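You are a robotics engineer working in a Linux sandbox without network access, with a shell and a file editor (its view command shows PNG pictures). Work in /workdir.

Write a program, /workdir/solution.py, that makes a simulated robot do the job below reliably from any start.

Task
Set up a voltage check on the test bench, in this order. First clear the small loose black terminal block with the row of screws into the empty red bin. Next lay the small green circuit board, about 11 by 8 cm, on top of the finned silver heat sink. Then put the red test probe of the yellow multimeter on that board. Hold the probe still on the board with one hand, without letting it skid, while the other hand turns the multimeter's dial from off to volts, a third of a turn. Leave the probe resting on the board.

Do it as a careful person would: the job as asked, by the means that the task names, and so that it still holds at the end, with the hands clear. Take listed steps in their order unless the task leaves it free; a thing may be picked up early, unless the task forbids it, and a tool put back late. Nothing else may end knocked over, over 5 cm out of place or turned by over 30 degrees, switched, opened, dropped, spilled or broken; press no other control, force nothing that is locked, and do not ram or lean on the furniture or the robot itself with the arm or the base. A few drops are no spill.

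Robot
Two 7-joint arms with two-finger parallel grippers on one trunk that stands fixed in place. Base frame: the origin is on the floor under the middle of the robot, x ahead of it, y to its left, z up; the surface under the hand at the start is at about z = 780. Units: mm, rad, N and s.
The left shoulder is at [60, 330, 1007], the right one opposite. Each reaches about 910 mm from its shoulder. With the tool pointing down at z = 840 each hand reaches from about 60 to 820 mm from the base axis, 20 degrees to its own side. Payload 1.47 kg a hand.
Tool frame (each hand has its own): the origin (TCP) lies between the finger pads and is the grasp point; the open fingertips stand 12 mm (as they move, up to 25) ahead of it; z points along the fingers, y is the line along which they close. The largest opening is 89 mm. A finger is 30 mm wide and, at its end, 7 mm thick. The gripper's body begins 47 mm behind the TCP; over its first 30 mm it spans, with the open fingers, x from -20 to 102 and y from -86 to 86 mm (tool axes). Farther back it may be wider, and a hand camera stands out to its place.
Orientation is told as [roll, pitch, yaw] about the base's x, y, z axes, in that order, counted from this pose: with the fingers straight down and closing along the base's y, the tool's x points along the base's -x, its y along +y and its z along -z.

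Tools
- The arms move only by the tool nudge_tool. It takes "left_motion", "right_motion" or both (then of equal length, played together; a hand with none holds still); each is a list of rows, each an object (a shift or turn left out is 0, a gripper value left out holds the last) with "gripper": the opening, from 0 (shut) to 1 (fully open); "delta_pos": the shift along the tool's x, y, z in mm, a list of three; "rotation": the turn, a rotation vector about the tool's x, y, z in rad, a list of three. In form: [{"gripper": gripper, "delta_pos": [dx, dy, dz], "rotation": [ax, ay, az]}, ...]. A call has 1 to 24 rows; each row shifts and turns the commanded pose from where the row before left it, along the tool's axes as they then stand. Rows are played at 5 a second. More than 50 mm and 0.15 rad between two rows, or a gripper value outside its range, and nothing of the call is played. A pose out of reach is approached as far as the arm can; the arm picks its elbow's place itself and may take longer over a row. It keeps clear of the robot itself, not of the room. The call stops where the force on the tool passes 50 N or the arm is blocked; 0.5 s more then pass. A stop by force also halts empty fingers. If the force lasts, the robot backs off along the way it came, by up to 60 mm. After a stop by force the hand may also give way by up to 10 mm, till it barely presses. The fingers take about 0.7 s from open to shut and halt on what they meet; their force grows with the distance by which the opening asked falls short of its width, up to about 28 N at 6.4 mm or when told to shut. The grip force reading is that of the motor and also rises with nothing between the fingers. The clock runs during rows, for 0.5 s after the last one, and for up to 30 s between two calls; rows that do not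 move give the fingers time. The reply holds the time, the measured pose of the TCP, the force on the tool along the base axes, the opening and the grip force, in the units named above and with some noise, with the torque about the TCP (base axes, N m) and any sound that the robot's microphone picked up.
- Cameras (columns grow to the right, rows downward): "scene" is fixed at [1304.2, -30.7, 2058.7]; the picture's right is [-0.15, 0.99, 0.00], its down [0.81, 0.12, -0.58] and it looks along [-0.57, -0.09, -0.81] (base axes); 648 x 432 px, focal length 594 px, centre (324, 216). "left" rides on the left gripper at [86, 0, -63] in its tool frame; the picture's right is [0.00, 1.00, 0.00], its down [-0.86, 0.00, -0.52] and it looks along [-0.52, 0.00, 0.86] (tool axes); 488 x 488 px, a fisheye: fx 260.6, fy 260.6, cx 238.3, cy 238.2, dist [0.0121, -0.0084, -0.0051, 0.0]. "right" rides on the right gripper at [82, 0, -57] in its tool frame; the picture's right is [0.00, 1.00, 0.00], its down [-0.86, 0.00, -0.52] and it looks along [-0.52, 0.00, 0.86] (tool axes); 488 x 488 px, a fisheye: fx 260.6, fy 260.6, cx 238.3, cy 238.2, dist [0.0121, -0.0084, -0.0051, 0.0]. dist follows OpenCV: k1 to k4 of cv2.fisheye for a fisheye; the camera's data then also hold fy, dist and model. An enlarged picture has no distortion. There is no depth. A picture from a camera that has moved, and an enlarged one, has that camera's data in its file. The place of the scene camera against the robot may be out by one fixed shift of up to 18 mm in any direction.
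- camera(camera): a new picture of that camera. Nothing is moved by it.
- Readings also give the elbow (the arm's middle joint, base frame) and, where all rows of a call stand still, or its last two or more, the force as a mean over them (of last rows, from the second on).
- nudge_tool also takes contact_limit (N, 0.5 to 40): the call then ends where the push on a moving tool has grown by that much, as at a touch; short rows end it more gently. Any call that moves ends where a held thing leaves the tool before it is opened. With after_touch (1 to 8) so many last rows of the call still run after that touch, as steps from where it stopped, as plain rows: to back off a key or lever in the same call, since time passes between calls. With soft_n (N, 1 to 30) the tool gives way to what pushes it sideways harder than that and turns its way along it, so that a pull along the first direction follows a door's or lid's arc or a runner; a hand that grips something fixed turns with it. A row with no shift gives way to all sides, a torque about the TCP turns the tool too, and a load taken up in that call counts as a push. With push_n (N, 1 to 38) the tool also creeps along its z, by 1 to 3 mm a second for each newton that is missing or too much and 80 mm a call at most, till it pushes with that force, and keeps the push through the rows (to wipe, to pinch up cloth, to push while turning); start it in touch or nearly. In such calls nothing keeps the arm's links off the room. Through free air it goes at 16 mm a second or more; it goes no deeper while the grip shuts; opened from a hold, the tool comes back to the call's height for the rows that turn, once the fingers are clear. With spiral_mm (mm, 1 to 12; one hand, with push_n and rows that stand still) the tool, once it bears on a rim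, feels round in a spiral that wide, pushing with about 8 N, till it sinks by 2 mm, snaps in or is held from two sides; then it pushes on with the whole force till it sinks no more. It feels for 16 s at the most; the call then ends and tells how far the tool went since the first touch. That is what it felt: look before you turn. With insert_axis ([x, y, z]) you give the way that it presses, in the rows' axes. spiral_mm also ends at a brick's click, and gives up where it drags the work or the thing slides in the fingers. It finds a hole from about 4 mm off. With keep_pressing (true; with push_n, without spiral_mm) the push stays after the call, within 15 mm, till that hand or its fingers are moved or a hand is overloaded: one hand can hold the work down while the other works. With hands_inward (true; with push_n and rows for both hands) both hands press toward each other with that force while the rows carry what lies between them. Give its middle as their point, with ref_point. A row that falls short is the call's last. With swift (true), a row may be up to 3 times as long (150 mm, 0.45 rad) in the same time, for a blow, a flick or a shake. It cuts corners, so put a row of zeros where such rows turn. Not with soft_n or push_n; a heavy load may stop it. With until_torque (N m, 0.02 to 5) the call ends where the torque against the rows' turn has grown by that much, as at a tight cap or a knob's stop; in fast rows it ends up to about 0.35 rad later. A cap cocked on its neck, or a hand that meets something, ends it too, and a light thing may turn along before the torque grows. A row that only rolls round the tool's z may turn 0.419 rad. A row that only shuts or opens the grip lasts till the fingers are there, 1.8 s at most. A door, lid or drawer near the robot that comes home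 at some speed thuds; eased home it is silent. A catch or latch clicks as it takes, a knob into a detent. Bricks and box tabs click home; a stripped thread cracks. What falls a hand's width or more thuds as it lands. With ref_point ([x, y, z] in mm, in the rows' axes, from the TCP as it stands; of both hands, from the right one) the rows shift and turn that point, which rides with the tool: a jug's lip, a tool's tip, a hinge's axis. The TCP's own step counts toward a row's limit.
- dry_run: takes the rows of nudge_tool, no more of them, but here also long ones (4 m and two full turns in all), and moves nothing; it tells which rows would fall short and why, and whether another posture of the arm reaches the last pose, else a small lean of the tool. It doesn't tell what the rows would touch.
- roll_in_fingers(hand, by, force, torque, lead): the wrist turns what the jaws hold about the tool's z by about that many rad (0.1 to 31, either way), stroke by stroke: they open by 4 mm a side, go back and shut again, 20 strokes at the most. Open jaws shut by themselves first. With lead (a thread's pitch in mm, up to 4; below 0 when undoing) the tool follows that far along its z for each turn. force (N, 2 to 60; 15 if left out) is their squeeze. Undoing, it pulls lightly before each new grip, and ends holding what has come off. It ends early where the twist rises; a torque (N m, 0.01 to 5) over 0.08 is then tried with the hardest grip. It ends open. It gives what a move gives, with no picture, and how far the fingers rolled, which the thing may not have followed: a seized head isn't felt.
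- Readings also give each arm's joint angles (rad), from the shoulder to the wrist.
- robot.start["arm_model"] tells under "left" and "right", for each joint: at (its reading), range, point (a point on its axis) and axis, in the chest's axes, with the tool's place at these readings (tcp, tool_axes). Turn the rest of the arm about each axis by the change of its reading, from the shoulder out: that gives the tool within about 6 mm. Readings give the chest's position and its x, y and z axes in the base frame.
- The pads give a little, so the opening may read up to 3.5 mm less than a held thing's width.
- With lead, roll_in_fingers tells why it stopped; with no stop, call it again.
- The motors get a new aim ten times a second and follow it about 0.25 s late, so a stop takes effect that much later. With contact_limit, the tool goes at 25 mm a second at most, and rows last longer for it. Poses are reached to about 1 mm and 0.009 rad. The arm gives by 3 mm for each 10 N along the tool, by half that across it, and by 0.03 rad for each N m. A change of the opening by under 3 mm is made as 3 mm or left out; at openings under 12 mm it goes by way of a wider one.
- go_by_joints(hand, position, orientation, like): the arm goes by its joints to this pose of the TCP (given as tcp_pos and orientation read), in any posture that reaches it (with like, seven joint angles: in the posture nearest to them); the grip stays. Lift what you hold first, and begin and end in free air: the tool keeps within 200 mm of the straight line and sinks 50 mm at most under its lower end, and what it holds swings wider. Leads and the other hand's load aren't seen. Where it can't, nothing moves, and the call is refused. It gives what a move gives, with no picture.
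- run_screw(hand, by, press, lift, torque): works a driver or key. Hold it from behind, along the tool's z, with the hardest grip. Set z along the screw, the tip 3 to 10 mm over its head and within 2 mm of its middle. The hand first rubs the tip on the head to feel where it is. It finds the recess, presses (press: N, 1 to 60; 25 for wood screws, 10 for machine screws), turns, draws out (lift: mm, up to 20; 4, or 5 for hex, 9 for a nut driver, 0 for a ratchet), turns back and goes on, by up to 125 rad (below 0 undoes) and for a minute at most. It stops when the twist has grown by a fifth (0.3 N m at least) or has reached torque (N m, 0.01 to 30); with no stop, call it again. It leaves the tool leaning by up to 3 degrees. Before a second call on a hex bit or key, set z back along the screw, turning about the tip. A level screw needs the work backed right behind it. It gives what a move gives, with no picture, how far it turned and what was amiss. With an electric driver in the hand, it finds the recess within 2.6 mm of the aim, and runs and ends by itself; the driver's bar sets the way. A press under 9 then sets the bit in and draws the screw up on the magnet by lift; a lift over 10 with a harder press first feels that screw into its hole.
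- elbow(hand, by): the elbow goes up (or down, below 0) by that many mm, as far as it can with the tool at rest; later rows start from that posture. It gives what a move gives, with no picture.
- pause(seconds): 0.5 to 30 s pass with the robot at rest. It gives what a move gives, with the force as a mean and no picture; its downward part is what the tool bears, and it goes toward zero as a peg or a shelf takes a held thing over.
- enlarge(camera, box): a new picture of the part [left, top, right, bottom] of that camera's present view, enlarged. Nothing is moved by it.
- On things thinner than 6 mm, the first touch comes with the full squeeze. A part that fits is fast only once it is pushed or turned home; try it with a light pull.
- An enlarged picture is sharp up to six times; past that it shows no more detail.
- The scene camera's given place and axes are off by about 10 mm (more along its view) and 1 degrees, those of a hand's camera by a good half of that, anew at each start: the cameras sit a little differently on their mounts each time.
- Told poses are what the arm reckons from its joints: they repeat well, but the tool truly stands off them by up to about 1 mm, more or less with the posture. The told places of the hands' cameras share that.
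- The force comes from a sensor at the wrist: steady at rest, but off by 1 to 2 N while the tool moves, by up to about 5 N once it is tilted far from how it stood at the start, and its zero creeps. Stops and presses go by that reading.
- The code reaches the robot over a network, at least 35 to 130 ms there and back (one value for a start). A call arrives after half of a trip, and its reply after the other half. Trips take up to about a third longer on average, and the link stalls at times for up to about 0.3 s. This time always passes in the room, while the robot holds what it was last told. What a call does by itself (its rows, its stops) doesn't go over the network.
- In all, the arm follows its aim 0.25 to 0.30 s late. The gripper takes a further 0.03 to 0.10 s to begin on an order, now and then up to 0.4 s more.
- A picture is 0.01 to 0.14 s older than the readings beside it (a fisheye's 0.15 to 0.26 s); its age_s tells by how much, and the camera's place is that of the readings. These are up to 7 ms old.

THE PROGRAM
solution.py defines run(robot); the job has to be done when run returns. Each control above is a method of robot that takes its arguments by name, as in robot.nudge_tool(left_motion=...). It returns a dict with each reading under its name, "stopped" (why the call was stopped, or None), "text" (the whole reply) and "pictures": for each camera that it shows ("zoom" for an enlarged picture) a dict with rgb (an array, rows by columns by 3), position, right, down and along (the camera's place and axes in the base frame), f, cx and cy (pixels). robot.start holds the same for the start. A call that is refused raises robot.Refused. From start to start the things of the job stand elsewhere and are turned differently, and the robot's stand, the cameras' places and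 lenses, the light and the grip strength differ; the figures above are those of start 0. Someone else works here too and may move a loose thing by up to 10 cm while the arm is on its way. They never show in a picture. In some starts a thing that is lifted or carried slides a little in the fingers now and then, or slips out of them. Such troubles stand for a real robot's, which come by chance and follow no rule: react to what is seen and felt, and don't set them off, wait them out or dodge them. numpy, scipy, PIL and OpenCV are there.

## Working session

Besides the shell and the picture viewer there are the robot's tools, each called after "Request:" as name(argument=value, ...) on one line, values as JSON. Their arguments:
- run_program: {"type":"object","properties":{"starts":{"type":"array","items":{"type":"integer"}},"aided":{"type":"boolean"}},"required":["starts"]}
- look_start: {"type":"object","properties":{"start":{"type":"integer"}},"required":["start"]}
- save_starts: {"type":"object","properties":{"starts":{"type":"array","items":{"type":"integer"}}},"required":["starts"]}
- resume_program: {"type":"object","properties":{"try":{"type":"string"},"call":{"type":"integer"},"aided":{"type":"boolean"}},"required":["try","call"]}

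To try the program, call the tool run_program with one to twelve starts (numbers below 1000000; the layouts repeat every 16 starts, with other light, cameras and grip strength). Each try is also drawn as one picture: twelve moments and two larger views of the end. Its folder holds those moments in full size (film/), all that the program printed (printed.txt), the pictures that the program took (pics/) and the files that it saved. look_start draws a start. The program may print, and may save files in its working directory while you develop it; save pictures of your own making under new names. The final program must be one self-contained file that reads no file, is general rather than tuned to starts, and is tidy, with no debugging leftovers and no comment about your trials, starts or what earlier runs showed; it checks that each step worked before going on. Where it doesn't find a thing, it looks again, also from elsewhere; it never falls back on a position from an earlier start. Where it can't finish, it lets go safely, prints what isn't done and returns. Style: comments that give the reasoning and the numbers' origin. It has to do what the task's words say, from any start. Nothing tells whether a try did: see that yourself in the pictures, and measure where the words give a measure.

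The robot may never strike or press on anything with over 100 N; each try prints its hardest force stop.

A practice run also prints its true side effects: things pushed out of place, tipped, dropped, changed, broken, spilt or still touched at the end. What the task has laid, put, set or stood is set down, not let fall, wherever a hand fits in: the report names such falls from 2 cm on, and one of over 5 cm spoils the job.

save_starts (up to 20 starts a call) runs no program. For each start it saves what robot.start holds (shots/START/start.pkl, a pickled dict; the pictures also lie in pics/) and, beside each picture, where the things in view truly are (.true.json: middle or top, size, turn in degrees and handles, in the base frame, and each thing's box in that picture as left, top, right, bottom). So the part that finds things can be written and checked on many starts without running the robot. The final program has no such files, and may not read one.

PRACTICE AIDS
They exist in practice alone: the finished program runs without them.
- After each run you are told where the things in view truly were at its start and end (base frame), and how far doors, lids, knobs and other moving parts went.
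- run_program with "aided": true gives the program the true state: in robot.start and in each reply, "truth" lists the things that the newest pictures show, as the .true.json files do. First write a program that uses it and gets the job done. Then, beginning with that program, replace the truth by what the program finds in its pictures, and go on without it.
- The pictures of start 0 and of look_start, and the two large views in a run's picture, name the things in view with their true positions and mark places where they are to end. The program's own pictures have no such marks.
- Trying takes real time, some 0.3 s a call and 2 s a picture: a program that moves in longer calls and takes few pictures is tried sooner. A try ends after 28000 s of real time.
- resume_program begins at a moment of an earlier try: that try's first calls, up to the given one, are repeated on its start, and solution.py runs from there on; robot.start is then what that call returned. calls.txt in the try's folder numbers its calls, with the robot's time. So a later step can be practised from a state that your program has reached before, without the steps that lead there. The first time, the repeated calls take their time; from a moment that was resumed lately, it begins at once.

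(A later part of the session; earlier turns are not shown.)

```bash
cd /workdir && grep -v picture runs/011_start48/log.txt | cut -c1-190
```

```text
  34.5 #20 get_bearings [] -> None block(780,-232,780,147 m0.47 s1.00) board(620,-260,780,-0 m0.54 s1.00) probe(412,-198,780,103 m0.64 s1.00) bin(507,-592,780,7 m0.85 s0.90) sink(505,-211,78
  34.5 #21 plan_move [block . [right] []] -> [P(1.2 right G(t0 l17 s0 k0 o52) block(507,-592,784,97 m0.00 s0.00)) True] 
  50.3 #23 find [block right] -> block(779,-233,780,147 m0.75 s1.00) 
  50.3 #24 plan_move [block . [right] []] -> [P(0.9 right G(t0 l17 s0 k0 o52) block(507,-592,784,97 m0.00 s0.00)) True] 
  53.0 #26 confirm [block right] -> True block(778,-233,780,146 m0.73 s1.00)
  57.5 #28 feel [(774,-230,811.7,146,17) 4] -> False right at (774,-230,811.0,146,17) o52.0 F[ 0.  -0.4  0.2]
  59.1 #29 set_fingers [0] -> None right at (774,-229,811.5,146,17) o29.9 F[-0.2 -0.3 -0.1]
  60.3 #30 lift [right] -> None 
  64.7 #31 STOP stopped in row 19 (right hand): the held thing left the tool; the commanded pose is now the measured one
  64.7 #31 SOUND heard: thud
  64.7 #31 aim [right bin . block(507,-592,784,97 m0.00 s0.00)] !! the right arm didn't get where it should (stopped in row 19 (right hand): the held thing left the tool; the commanded pose 
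  66.3 #32 set_fingers [52] -> None right at (531,-474,928.3,103,17) o52.0 F[ 0.  -0.1 -0.1]
  69.0 #34 recover [right] -> None 
  69.0 #35 plan_move [block . [right] []] -> [P(0.7 right G(t0 l0 s12 k0 o52) block(507,-592,784,97 m0.00 s0.00)) True] 
  71.7 #37 find [block right] -> block(567,-455,780,127 m0.47 s1.00) 
  71.7 #38 plan_move [block . [right] []] -> [P(1.0 right G(t0 l17 s0 k0 o52) block(507,-592,784,97 m0.00 s0.00)) True] 
  75.7 #40 find [block right] -> block(569,-453,780,126 m0.76 s1.00) 
  75.7 #41 plan_move [block . [right] []] -> [P(0.7 right G(t0 l10 s0 k0 o52) block(507,-592,784,97 m0.00 s0.00)) True] 
  78.8 #43 confirm [block right] -> True block(569,-453,780,125 m0.62 s1.00)
  83.3 #45 feel [(567,-451,810.6,125,10) 4] -> False right at (567,-451,811.1,125,10) o52.0 F[-0.2 -0.1 -0.1]
  84.9 #46 set_fingers [0] -> None right at (567,-451,811.2,125,10) o29.9 F[-0.2 -0.2  0.1]
  86.1 #47 lift [right] -> None 
  88.6 #48 STOP stopped in row 10 (right hand): the held thing left the tool; the commanded pose is now the measured one
  88.6 #48 aim [right bin . block(507,-592,784,97 m0.00 s0.00)] !! the right arm didn't get where it should (stopped in row 10 (right hand): the held thing left the tool; the commanded pose 
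  90.2 #49 set_fingers [52] -> None right at (498,-510,930.6,97,10) o52.0 F[ 0.  -0.1  0.1]
  92.9 #51 recover [right] -> None 
  92.9 #52 plan_move [block . [right] []] -> [P(1.5 right G(t180 l0 s-34 k0 o52) block(507,-592,784,97 m0.00 s0.00)) True] 
 143.7 #80 find [block right] -> block(496,-367,780,106 m0.50 s1.00) 
 143.7 #81 plan_move [block . [right] []] -> [P(0.2 right G(t0 l0 s0 k0 o52) block(507,-592,784,97 m0.00 s0.00)) True] 
 151.1 #83 find [block right] -> block(497,-367,780,107 m0.61 s1.00) 
 151.1 #84 plan_move [block . [right] []] -> [P(0.2 right G(t0 l0 s0 k0 o52) block(507,-592,784,97 m0.00 s0.00)) True] 
 154.1 #86 confirm [block right] -> True block(497,-367,780,107 m0.62 s1.00)
 158.5 #88 feel [(497,-367,808.4,107,0) 4] -> False right at (497,-365,808.4,107,-0) o52.0 F[ 0.1  0.  -0.4]
 159.9 #89 set_fingers [0] -> None right at (497,-365,808.7,107,-0) o29.9 F[ 0.3 -0.2 -0.2]
 161.2 #90 lift [right] -> None 
 164.3 #92 confirm [bin right] -> True bin(508,-586,780,7 m0.62 s0.62)
 164.3 #92 aim [right bin . block(507,-592,784,97 m0.00 s0.00)] -> block(508,-586,784,97 m0.00 s0.00) 
 170.7 #94 feel [(508,-586,804.4,97,0) 2] -> True right at (508,-586,812.9,96,0) o29.9 F[0.  0.1 0.1]
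 172.3 #95 set_fingers [52] -> None right at (508,-586,812.9,96,0) o52.0 F[ 0.2 -0.2 -0.2]
 175.0 #98 find [block right] -> block(509,-585,780,96 m0.61 s1.00) 
 175.0 #99 plan_move [board . [right] []] -> [P(1.0 right G(t180 l0 s0 k0 o89) board(505,-211,816,88 m0.00 s0.00)) True] 
 179.3 #101 find [board right] -> board(622,-261,780,-0 m0.75 s1.00) 
 179.3 #102 plan_move [board . [right] []] -> [P(1.0 right G(t180 l0 s0 k0 o89) board(505,-211,816,88 m0.00 s0.00)) True] 
 182.0 #104 confirm [board right] -> True board(622,-261,780,-0 m0.81 s1.00)
 186.2 #106 feel [(622,-261,801.1,180,0) 4] -> False right at (621,-261,801.8,180,-0) o88.7 F[ 0.2 -0.2  0. ]
 187.8 #107 set_fingers [0] -> None right at (621,-261,802.2,180,-0) o74.8 F[-0.2 -0.5  2.5]
 189.1 #108 lift [right] -> None 
 193.0 #110 confirm [sink right] -> True sink(505,-212,780,88 m0.35 s0.50)
 193.0 #110 aim [right sink . board(505,-211,816,88 m0.00 s0.00)] -> board(505,-211,816,88 m0.00 s0.00) 
 199.0 #112 feel [(505,-211,829.1,-92,0) 2] -> True right at (505,-211,838.7,-92,0) o74.8 F[-0.1  0.2  0.3]
 200.4 #113 set_fingers [88.8] -> None right at (505,-211,838.7,-92,0) o88.7 F[ 0.1 -0.1  0.1]
 203.1 #116 find [board right] -> board(506,-211,816,87 m0.91 s1.00) 
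 203.1 #117 plan_move [probe . [right left] []] -> [P(2.2 right G(t180 l-10 s-12 k0 o36) probe(501,-206,836,-48 m0.00 s0.00)) True] 
 207.4 #119 find [probe right] -> probe(412,-198,780,-76 m0.76 s1.00) 
 207.4 #120 plan_move [probe . [right] []] -> [P(1.5 right G(t0 l-10 s-12 k0 o36) probe(503,-205,836,-63 m0.00 s0.00)) True] 
 210.5 #122 confirm [probe right] -> True probe(412,-197,780,-78 m0.55 s1.00)
 214.4 #124 feel [(409,-185,809.4,-78,-10) 4] -> False right at (409,-185,808.9,-78,-10) o36.0 F[ 0.2  0.2 -0.2]
 219.0 #125 set_fingers [0] -> None right at (410,-184,810.4,-78,-10) o13.6 F[ 0.6 -0.7  4.8]
 220.0 #126 STOP stopped in row 3 (right hand): the held thing left the tool; the commanded pose is now the measured one
 220.0 #126 lift [right] !! the right arm didn't get where it should (stopped in row 3 (right hand): the held thing left the tool; the commanded pose is now the measured one)
 227.0 #128 feel [(425,-69,801.4,-60,-10) 2] -> True right at (426,-70,809.7,-60,-10) o13.6 F[ 0.2 -0.4  0.5]
 228.4 #129 set_fingers [36] -> None right at (425,-70,809.7,-60,-10) o36.4 F[ 0.5 -0.5  0.2]
 232.1 #132 recover [right] -> None 
 232.1 #132 recover [left] -> None 
 232.1 #133 plan_move [probe . [right left] []] -> [P(0.2 right G(t0 l0 s0 k0 o36) probe(503,-205,836,-63 m0.00 s0.00)) True] 
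 234.6 #135 find [probe right] -> probe(430,-82,780,121 m0.67 s1.00) 
 234.6 #136 plan_move [probe . [right] []] -> [P(0.9 right G(t180 l0 s0 k0 o36) probe(501,-206,836,-48 m0.00 s0.00)) True] 
 237.7 #138 confirm [probe right] -> True probe(430,-81,780,120 m0.55 s1.00)
 241.6 #140 feel [(430,-81,807.2,-60,0) 4] -> False right at (430,-81,807.0,-60,-0) o36.4 F[ 0.3 -0.8 -0.1]
 247.6 #141 set_fingers [0] -> None right at (430,-81,808.1,-60,-0) o13.6 F[ 0.4 -0.3  1.3]
 248.8 #142 lift [right] -> None 
 255.4 #145 confirm [board right] -> True board(506,-213,816,87 m0.74 s0.76)
 255.4 #145 aim [right board . probe(501,-206,836,-48 m0.00 s0.00)] -> probe(501,-208,836,-48 m0.00 s0.00) 
 259.5 #147 STOP stopped in row 7 (right hand): the held thing left the tool; the commanded pose is now the measured one
 259.5 #147 feel [(501,-208,855.2,132,0) 2] -> True right at (501,-208,874.9,132,-0) o13.6 F[ 0.4 -0.9 -0.3]
 261.2 #148 set_fingers [36] -> None right at (501,-208,874.9,132,-0) o35.5 F[ 0.5 -0.7  0. ]
 263.8 #151 find [probe right] -> probe(512,-208,836,-20 m0.65 s1.00) 
 267.0 #153 find [probe right] -> probe(513,-207,836,-20 m0.57 s1.00) 
 269.4 #155 confirm [probe right] -> True probe(513,-207,836,-20 m0.47 s1.00)
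 273.6 #157 feel [(513,-207,863.2,160,0) 4] -> True right at (514,-207,863.6,160,0) o35.5 F[ 0.  -0.7  1.5]
 275.0 #158 set_fingers [0] -> None right at (514,-207,864.6,160,0) o14.8 F[0.4 0.  2.3]
 276.2 #159 STOP stopped in row 4 (right hand): the force on the tool passed its limit at 50 N (the readings are from after the stop); the commanded pose is now the measured one
 276.2 #159 recover [left] -> None 
 277.9 #160 set_fingers [36] -> None right at (515,-207,864.9,160,0) o36.4 F[-0.1 -0.3  0.2]
 280.5 #162 recover [right] -> None 
 282.1 #164 find [probe right] -> probe(489,-235,836,-67 m0.81 s1.00) 
 285.4 #166 confirm [probe right] -> True probe(489,-236,836,-67 m0.71 s1.00)
 289.4 #168 feel [(489,-236,863.2,113,0) 4] -> False right at (489,-236,862.9,113,0) o36.4 F[ 0.  -0.7  0.2]
 290.8 #169 set_fingers [0] -> None right at (489,-236,862.9,113,0) o13.3 F[ 0.  -0.6  0.3]
 294.6 #171 probe_is_held [] -> True 
 299.0 #173 find [multimeter left] -> multimeter(479,224,780,13 m0.65 s1.00) 
 299.0 #174 read_dial [] -> [dial(464,221,822,133 m0.00 s0.00) 120.1] 
 301.4 #176 confirm [multimeter left] -> True multimeter(478,224,780,13 m0.60 s0.98)
 302.7 #177 probe_is_held [] -> True 
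 306.9 #179 feel [(464,221,849.9,178,0) 4] -> False left at (464,221,850.6,178,-0) o60.9 F[ 0.1 -0.3 -0.4]
 308.6 #180 set_fingers [0] -> None left at (464,220,850.8,178,0) o37.6 F[-1.8  0.3  0.8]
 314.0 #182 set_fingers [61] -> None left at (464,220,850.6,58,0) o61.2 F[-0.1  0.   0.2]
 318.7 #184 find [multimeter left] -> multimeter(478,222,780,13 m0.65 s1.00) 
 318.7 #185 read_dial [] -> [dial(463,219,822,12 m0.00 s0.00) -0.6] 
 320.7 #186 set_fingers [36] -> None right at (489,-236,861.3,113,0) o36.0 F[ 0.1 -0.5 -0.1]
 323.3 #189 find [probe right] -> probe(489,-235,836,-66 m0.83 s1.00) 
 323.3 #189 recover [left] -> None 
 328.7 #190 recover [right] -> None 
```

View /workdir/runs/011_start48/film.png

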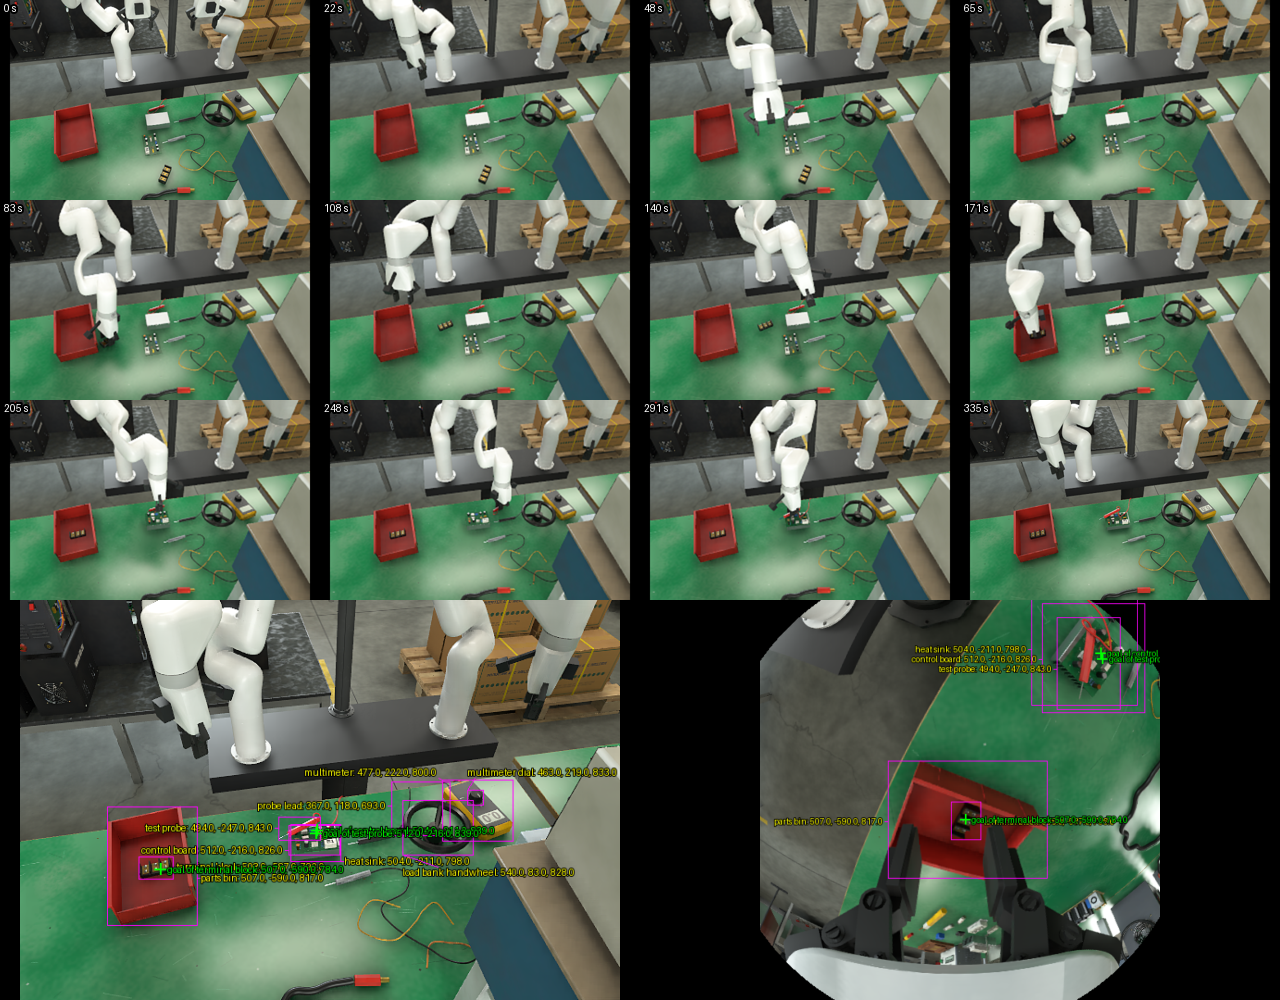

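```bash
cd /workdir && ls runs/011_start48/pics | grep png | tr '\n' ' '; cat tmp/mont.py; grep picture runs/011_start48/log.txt | tail -20; sed -n 120,165p runs/011_start48/calls.txt | cut -c1-200
```

```text
000_left.png 000_right.png 000_scene.png 005_left.png 007_left.png 010_left.png 012_left.png 017_right.png 020_right.png 022_right.png 025_right.png 029_right.png 033_right.png 047_right.png 051_right.png 054_right.png 069_right.png 071_right.png 074_right.png 076_right.png 080_left.png 082_left.png 085_left.png 087_left.png 092_right.png 094_right.png 097_right.png 099_right.png 103_right.png 106_right.png 113_right.png 120_right.png 123_right.png 127_right.png 134_right.png 140_right.png 144_right.png 147_right.png 162_right.png 165_right.png 173_right.png 180_right.png 182_right.png 184_right.png 194_right.png 196_right.png 204_left.png 205_zoom.png 207_left.png 216_left.png 217_zoom.png 222_right.png import sys
from PIL import Image
out=sys.argv[1]; cols=int(sys.argv[2]); fs=sys.argv[3:]
ims=[Image.open(f).convert('RGB') for f in fs]
w=max(i.width for i in ims);h=max(i.height for i in ims)
W=Image.new('RGB',(w*cols,h*((len(ims)+cols-1)//cols)))
for k,i in enumerate(ims): W.paste(i,(w*(k%cols),h*(k//cols)))
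W.save(out)
 179.3 #101 picture 30 camera right
 182.0 #104 picture 31 camera right
 193.0 #110 picture 32 camera right
 203.1 #116 picture 33 camera right
 207.4 #119 picture 34 camera right
 210.5 #122 picture 35 camera right
 234.6 #135 picture 36 camera right
 237.7 #138 picture 37 camera right
 255.4 #145 picture 38 camera right
 263.8 #151 picture 39 camera right
 267.0 #153 picture 40 camera right
 269.4 #155 picture 41 camera right
 282.1 #164 picture 42 camera right
 285.4 #166 picture 43 camera right
 299.0 #173 picture 44 camera left
 299.0 #174 picture 45 enlarge left
 301.4 #176 picture 46 camera left
 318.7 #184 picture 47 camera left
 318.7 #185 picture 48 enlarge left
 323.3 #189 picture 49 camera right
120 209.1 s dry_run
121 210.5 s nudge_tool
122 210.6 s camera
123 211.8 s nudge_tool
124 214.4 s nudge_tool
125 219.0 s nudge_tool
126 220.0 s nudge_tool
127 223.4 s nudge_tool
128 227.0 s nudge_tool
129 228.4 s nudge_tool
130 229.9 s nudge_tool
131 231.1 s nudge_tool
132 232.1 s nudge_tool
133 232.9 s dry_run
134 234.6 s nudge_tool
135 234.7 s camera
136 236.2 s dry_run
137 237.7 s nudge_tool
138 237.8 s camera
139 238.9 s nudge_tool
140 241.6 s nudge_tool
141 247.6 s nudge_tool
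142 248.8 s nudge_tool
143 254.4 s nudge_tool
144 255.4 s nudge_tool
145 255.5 s camera
146 257.7 s nudge_tool
147 259.5 s nudge_tool
148 261.2 s nudge_tool
149 262.6 s nudge_tool
150 263.8 s nudge_tool
151 263.9 s camera
152 267.0 s nudge_tool
153 267.1 s camera
154 269.4 s nudge_tool
155 269.5 s camera
156 270.6 s nudge_tool
157 273.6 s nudge_tool
158 275.0 s nudge_tool
159 276.2 s nudge_tool
160 277.9 s nudge_tool
161 279.3 s nudge_tool
162 280.5 s nudge_tool
163 282.1 s nudge_tool
164 282.1 s camera
165 285.4 s nudge_tool
```

```bash
cd /workdir/runs/011_start48/pics && python3 ../../../tmp/mont.py /workdir/tmp/m.png 3 144_right.png 147_right.png 162_right.png 165_right.png 173_right.png 180_right.png 184_right.png 194_right.png 222_right.png
```

```text
(no output)
```

View /workdir/tmp/m.png

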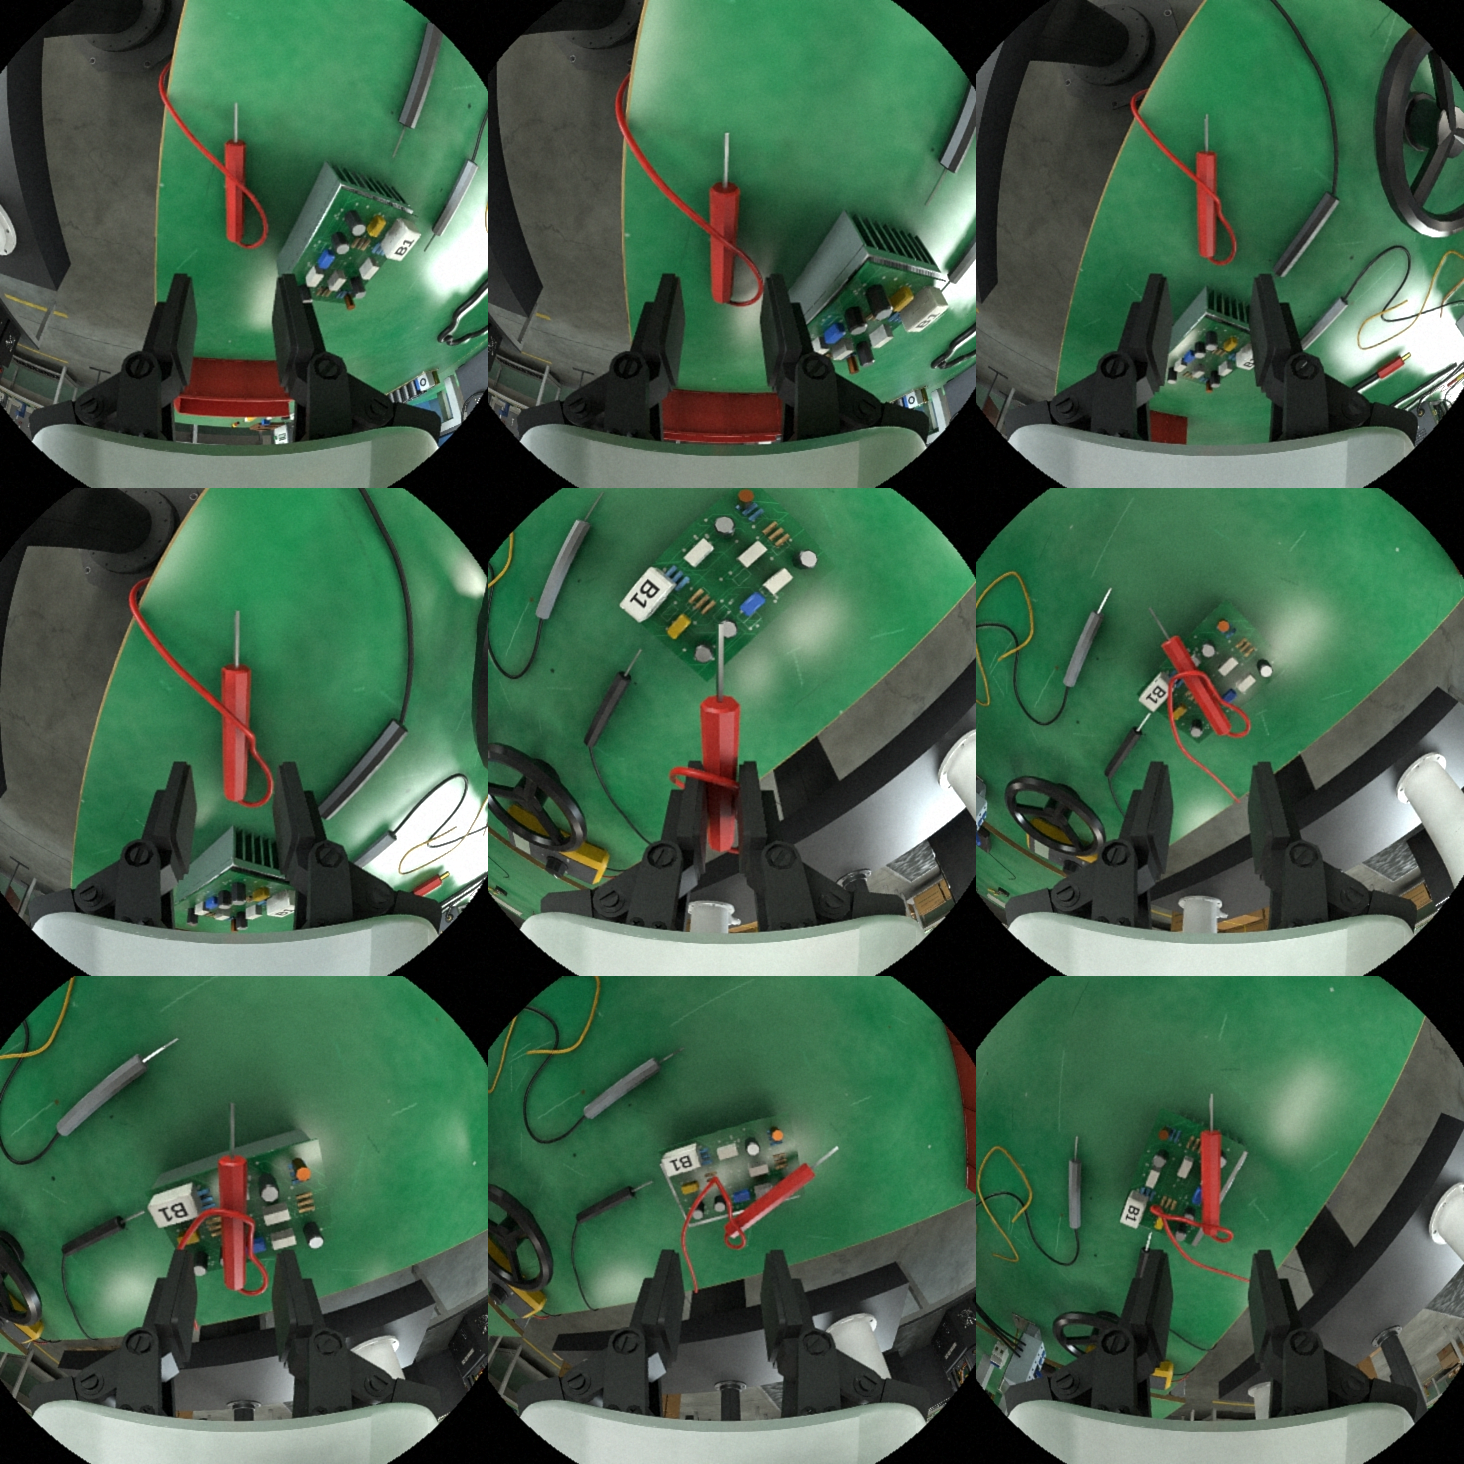

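```bash
cd /workdir && grep -v picture runs/011_start55/log.txt | cut -c1-170 | sed -n '/plan_move \[probe/,$p' | awk 'NR<70'; echo; grep -v picture runs/011_start51/log.txt | cut -c1-170 | grep -v DRY | head -70; grep DRY runs/011_start51/log.txt | head -3
```

```text
 104.2 #67 plan_move [probe . [right left] []] -> [P(0.7 left G(t180 l10 s0 k0 o36) probe(431,-80,780,60 m0.00 s0.00)) False] 
 115.5 #70 find [probe left] -> probe(698,71,780,34 m0.92 s1.00) 
 115.5 #71 plan_move [probe . [left] []] -> [P(1.1 left G(t180 l10 s0 k0 o36) probe(436,-218,836,-67 m0.00 s0.00)) True] 
 118.4 #73 confirm [probe left] -> True probe(698,70,780,35 m0.90 s1.00)
 122.2 #75 feel [(698,70,809.4,-145,10) 4] -> False left at (698,70,809.2,-145,10) o35.6 F[0.1 0.1 0. ]
 123.7 #76 set_fingers [0] -> None left at (698,70,809.4,-145,10) o13.2 F[0.2 0.  0.2]
 125.0 #77 lift [left] -> None 
 129.9 #79 confirm [board left] -> True board(439,-224,816,68 m0.72 s0.74)
 129.9 #79 aim [left board . probe(436,-218,836,-67 m0.00 s0.00)] -> probe(436,-217,836,-67 m0.00 s0.00) 
 135.7 #81 feel [(436,-217,857.4,113,10) 2] -> True left at (436,-216,868.2,113,10) o12.8 F[0.2 0.5 0.6]
 137.0 #82 set_fingers [36] -> None left at (436,-217,868.2,113,10) o36.0 F[-0.1  0.4 -0.1]
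 139.6 #85 find [probe left] -> probe(433,-218,836,-59 m0.91 s1.00) 
 146.8 #88 find [probe right] -> probe(436,-220,836,-59 m0.89 s1.00) 
 149.3 #90 confirm [probe right] -> True probe(437,-223,836,-60 m0.71 s1.00)
 153.1 #92 feel [(437,-223,863.2,-60,0) 4] -> False right at (437,-223,862.9,-60,0) o35.6 F[0.3 0.3 0.1]
 154.7 #93 set_fingers [0] -> None right at (437,-223,863.0,-60,0) o12.8 F[0.2 0.4 0.1]
 158.3 #95 probe_is_held [] -> True 
 162.8 #97 find [multimeter left] -> multimeter(477,223,780,13 m0.65 s1.00) 
 162.8 #98 read_dial [] -> [dial(463,220,822,132 m0.00 s0.00) 119.4] 
 164.9 #100 confirm [multimeter left] -> True multimeter(477,223,780,13 m0.60 s0.98)
 166.2 #101 probe_is_held [] -> True 
 170.4 #103 feel [(462,220,849.9,177,0) 4] -> False left at (463,220,849.1,177,-0) o60.8 F[0.4 0.2 0. ]
 171.9 #104 set_fingers [0] -> None left at (463,220,849.3,177,-0) o37.6 F[-0.2 -0.3  0.7]
 177.8 #106 set_fingers [61] -> None left at (461,221,849.5,58,-0) o61.2 F[ 0.4 -0.5 -0.1]
 182.4 #108 find [multimeter left] -> multimeter(475,223,780,11 m0.63 s1.00) 
 182.4 #109 read_dial [] -> [dial(460,220,822,13 m0.00 s0.00) 2.0] 
 184.5 #110 set_fingers [36] -> None right at (437,-223,861.0,-60,0) o36.0 F[0.3 0.2 0.3]
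 185.9 #111 SOUND heard: thud
 235.4 #139 find [probe right] !! can't find the red probe
 235.4 #139 recover [left] -> None 
 235.4 #139 recover [right] -> None 

  38.0 #20 get_bearings [] -> None block(780,-365,780,169 m0.55 s1.00) board(639,-218,780,-2 m0.64 s1.00) probe(673,123,780,-160 m0.78 s1.00) bin(545,-500,780,-20 m0.94 s
  38.0 #21 plan_move [block . [right] []] -> [P(1.0 right G(t0 l17 s0 k0 o52) block(545,-500,784,-110 m0.00 s0.00)) True] 
  52.6 #23 find [block right] -> block(780,-366,780,169 m0.73 s1.00) 
  52.6 #24 plan_move [block . [right] []] -> [P(1.0 right G(t0 l17 s0 k0 o52) block(545,-500,784,-110 m0.00 s0.00)) True] 
  55.4 #26 confirm [block right] -> True block(779,-366,780,169 m0.71 s1.00)
  59.8 #28 feel [(775,-365,811.7,169,17) 4] -> False right at (774,-365,810.3,169,17) o51.9 F[0.  0.2 0.2]
  61.4 #29 set_fingers [0] -> None right at (774,-365,810.9,169,17) o0.0 F[-0.1 -0.1  0.3]
  63.0 #30 set_fingers [52] -> None right at (774,-365,810.8,169,17) o51.9 F[ 0.1 -0.1  0.6]
  64.4 #31 recover [right] -> None 
  64.4 #32 plan_move [block . [right] [P(1.0 right G(t0 l17 s0 k0 o52) block(545,-500,784,-110 m0.00 s0.00))]] -> [P(1.1 right G(t0 l10 s12 k0 o52) block(545,-500,784,-11
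  66.6 #34 find [block right] -> block(773,-309,780,173 m0.58 s0.92) 
  66.6 #35 plan_move [block . [right] [P(1.0 right G(t0 l17 s0 k0 o52) block(545,-500,784,-110 m0.00 s0.00))]] -> [P(1.1 right G(t0 l10 s12 k0 o52) block(545,-500,784,-11
  69.7 #37 find [block right] -> block(773,-308,780,170 m0.72 s1.00) 
  69.7 #38 plan_move [block . [right] [P(1.0 right G(t0 l17 s0 k0 o52) block(545,-500,784,-110 m0.00 s0.00))]] -> [P(1.1 right G(t0 l10 s12 k0 o52) block(545,-500,784,-11
  72.5 #40 confirm [block right] -> True block(774,-309,780,170 m0.72 s1.00)
  76.8 #42 feel [(759,-306,810.6,170,10) 4] -> False right at (758,-306,810.9,170,10) o51.9 F[ 0.  -0.1  0.2]
  78.4 #43 set_fingers [0] -> None right at (758,-306,811.1,170,10) o30.0 F[-0.2  0.   0.2]
  79.6 #44 lift [right] -> None 
  84.7 #46 confirm [bin right] -> True bin(546,-501,780,-20 m0.63 s0.69)
  84.7 #46 aim [right bin . block(545,-500,784,-110 m0.00 s0.00)] -> block(546,-501,784,-110 m0.00 s0.00) 
  90.9 #48 feel [(540,-515,806.6,-110,10) 2] -> True right at (541,-516,815.1,-110,10) o30.0 F[0.1 0.3 0. ]
  92.3 #49 set_fingers [52] -> None right at (540,-515,815.2,-110,10) o51.9 F[-0.1  0.4  0.2]
  94.9 #52 find [block right] -> block(546,-504,780,70 m0.70 s1.00) 
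  94.9 #53 plan_move [board . [right] []] -> [P(0.6 right G(t180 l0 s0 k0 o89) board(459,-197,816,-15 m0.00 s0.00)) True] 
  99.2 #55 find [board right] -> board(640,-219,780,-2 m0.64 s1.00) 
  99.2 #56 plan_move [board . [right] []] -> [P(0.6 right G(t180 l0 s0 k0 o89) board(459,-197,816,-15 m0.00 s0.00)) True] 
 101.8 #58 confirm [board right] -> True board(641,-219,780,-2 m0.78 s1.00)
 105.9 #60 feel [(641,-219,801.1,178,0) 4] -> False right at (642,-219,801.2,178,0) o88.9 F[0.2 0.4 0. ]
 107.5 #61 set_fingers [0] -> None right at (642,-219,801.7,178,0) o74.9 F[-0.4  0.5  2.4]
 108.7 #62 lift [right] -> None 
 112.4 #64 confirm [sink right] -> True sink(459,-197,780,166 m0.64 s0.64)
 112.4 #64 aim [right sink . board(459,-197,816,-15 m0.00 s0.00)] -> board(459,-197,816,-15 m0.00 s0.00) 
 118.3 #66 feel [(459,-197,829.1,165,0) 2] -> True right at (460,-197,837.9,165,0) o74.9 F[-0.2  0.4  1.3]
 119.7 #67 set_fingers [88.8] -> None right at (458,-197,838.0,165,-0) o88.9 F[ 0.3  0.5 -0.1]
 122.3 #70 find [board right] -> board(458,-198,816,-15 m0.69 s1.00) 
 122.3 #81 plan_move [probe . [right left] []] -> [P(0.0 left G(t0 l0 s0 k0 o36) probe(434,0,780,-180 m0.00 s0.00)) False] 
 134.7 #84 find [probe left] -> probe(671,123,780,20 m0.93 s1.00) 
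 134.7 #95 plan_move [probe . [left] []] -> [P(0.1 left G(t180 l0 s0 k0 o36) probe(474,-80,780,0 m0.00 s0.00)) False] 
 138.7 #97 confirm [probe left] -> True probe(671,123,780,19 m0.82 s1.00)
 142.6 #99 feel [(671,123,807.2,-161,0) 4] -> False left at (672,123,806.5,-161,0) o35.5 F[-0.3 -0.2 -0.1]
 144.2 #100 set_fingers [0] -> None left at (672,123,806.7,-161,0) o12.9 F[-0.1 -0.3 -0.1]
 147.2 #102 feel [(690,130,814.4,-161,0) 5] -> False left at (690,130,815.0,-161,0) o12.9 F[-0.1 -0.3  0.1]
 147.2 #102 lift [left] -> None 
 155.4 #104 feel [(474,-80,799.2,-180,0) 2] -> True left at (475,-80,810.8,180,0) o12.9 F[ 0.3 -1.1  1.4]
 156.8 #105 set_fingers [36] -> None left at (474,-80,810.4,180,0) o35.9 F[-0.1 -0.3 -0.3]
 159.4 #108 find [probe left] -> probe(474,-79,780,-0 m0.90 s1.00) 
 159.4 #108 recover [right] -> None 
 161.4 #109 recover [left] -> None 
 161.4 #122 plan_move [probe . [right left] []] -> [P(0.0 left G(t180 l0 s0 k0 o36) probe(474,-80,780,0 m0.00 s0.00)) False] 
 165.3 #124 find [probe left] -> probe(474,-79,780,-0 m0.93 s1.00) 
 165.3 #135 plan_move [probe . [left] []] -> [P(0.0 left G(t180 l0 s0 k0 o36) probe(474,-80,780,0 m0.00 s0.00)) False] 
 169.3 #137 confirm [probe left] -> True probe(474,-79,780,-1 m0.76 s1.00)
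 173.0 #139 feel [(474,-79,807.2,179,0) 4] -> False left at (474,-79,807.0,180,-0) o35.9 F[-0.3 -0.1 -0.2]
 174.4 #140 set_fingers [0] -> None left at (474,-79,807.1,180,-0) o13.3 F[-0.2 -0.3  0. ]
 175.6 #141 lift [left] -> None 
 180.9 #143 feel [(474,-80,799.2,-180,0) 2] -> True left at (474,-81,807.2,180,-0) o12.9 F[-0.6 -0.2  1.1]
 182.5 #144 set_fingers [36] -> None left at (474,-80,806.9,-180,0) o35.9 F[-0.2 -0.4 -0.5]
 185.1 #147 find [probe left] -> probe(474,-82,780,-0 m0.92 s1.00) 
 185.1 #147 recover [right] -> None 
 187.1 #148 recover [left] -> None 
 187.1 #161 plan_move [probe . [right left] []] -> [P(0.0 left G(t180 l0 s0 k0 o36) probe(474,-80,780,0 m0.00 s0.00)) False] 
 190.9 #163 find [probe left] -> probe(473,-81,780,0 m0.90 s1.00) 
 190.9 #174 plan_move [probe . [left] []] -> [P(0.0 left G(t180 l0 s0 k0 o36) probe(474,-80,780,0 m0.00 s0.00)) False] 
 195.0 #176 confirm [probe left] -> True probe(474,-81,780,-1 m0.80 s1.00)
 198.7 #178 feel [(474,-81,807.2,179,0) 4] -> False left at (474,-81,807.0,180,-0) o35.9 F[ 0.  -0.4 -0.1]
 200.3 #179 set_fingers [0] -> None left at (474,-81,806.9,180,-0) o13.3 F[ 0.  -0.2 -0.1]
 201.5 #180 lift [left] -> None 
 206.9 #182 feel [(474,-80,799.2,-180,0) 2] -> True left at (474,-80,807.0,-180,1) o12.9 F[-0.3 -0.1  0.7]
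 208.5 #183 set_fingers [36] -> None left at (474,-80,807.1,-180,1) o35.9 F[-0.3 -0.5  0.1]
 211.1 #186 find [probe left] -> probe(474,-82,780,-0 m0.92 s1.00) 
 122.3 #71 DRY left hand would fall short: row 7, 8 (row 7: the arm would meet the other arm; short by 83.0 mm and 0.087 rad; no clear posture reaches the last pose from here; it does with the tool turned by [-0.367
 122.3 #72 DRY left hand would fall short: row 7, 8 (row 7: the arm would meet the other arm; short by 84.0 mm and 0.035 rad; no clear posture reaches the last pose from here; it does with the tool turned by [0.262,
 122.3 #73 DRY left hand would fall short: row 7, 8 (row 7: the arm would meet the other arm; short by 72.0 mm and 0.087 rad; no clear posture reaches the last pose from here; it does with the tool turned by [-0.367
```

View /workdir/runs/011_start55/film.png

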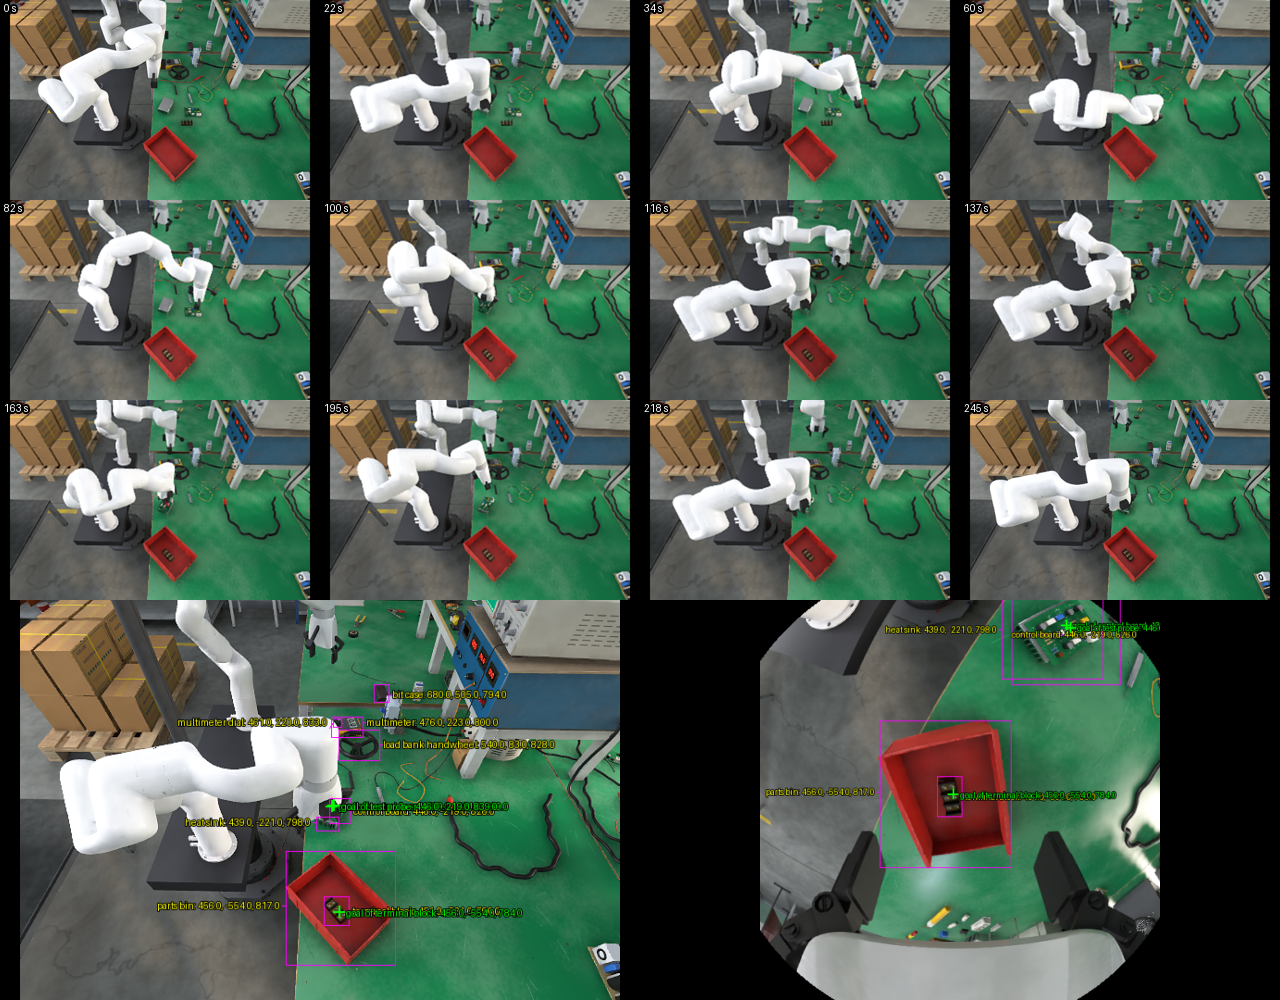

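```bash
cd /workdir/runs/011_start55/pics && ls | grep png | tr '\n' ' '; ls ../film; grep picture ../log.txt | sed -n 15,30p
```

```text
000_left.png 000_right.png 000_scene.png 005_left.png 007_left.png 010_left.png 012_left.png 017_right.png 020_right.png 022_right.png 025_right.png 029_right.png 033_right.png 041_right.png 048_right.png 052_right.png 055_right.png 063_right.png 070_right.png 086_left.png 089_left.png 097_left.png 104_left.png 108_right.png 110_right.png 118_left.png 120_zoom.png 122_left.png 132_left.png 133_zoom.png 137_right.png 139_right.png 142_right.png 144_right.png 149_left.png 151_left.png 153_left.png 156_left.png 160_right.png 162_right.png 165_right.png 167_right.png 00_0s.png
01_22s.png
02_34s.png
03_60s.png
04_82s.png
05_100s.png
06_116s.png
07_137s.png
08_163s.png
09_195s.png
10_218s.png
11_245s.png
  94.5 #50 picture 15 camera right
 104.2 #56 picture 16 camera right
 115.5 #70 picture 17 camera left
 118.4 #73 picture 18 camera left
 129.9 #79 picture 19 camera left
 139.6 #85 picture 20 camera left
 146.8 #88 picture 21 camera right
 149.3 #90 picture 22 camera right
 162.8 #97 picture 23 camera left
 162.8 #98 picture 24 enlarge left
 164.9 #100 picture 25 camera left
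 182.4 #108 picture 26 camera left
 182.4 #109 picture 27 enlarge left
 187.1 #113 picture 28 camera right
 189.6 #115 picture 29 camera right
 194.5 #117 picture 30 camera right
```

```bash
cd /workdir/runs/011_start55/pics && python3 ../../../tmp/mont.py /workdir/tmp/m.png 3 086_left.png 097_left.png 104_left.png 108_right.png 110_right.png 137_right.png
```

```text
(no output)
```

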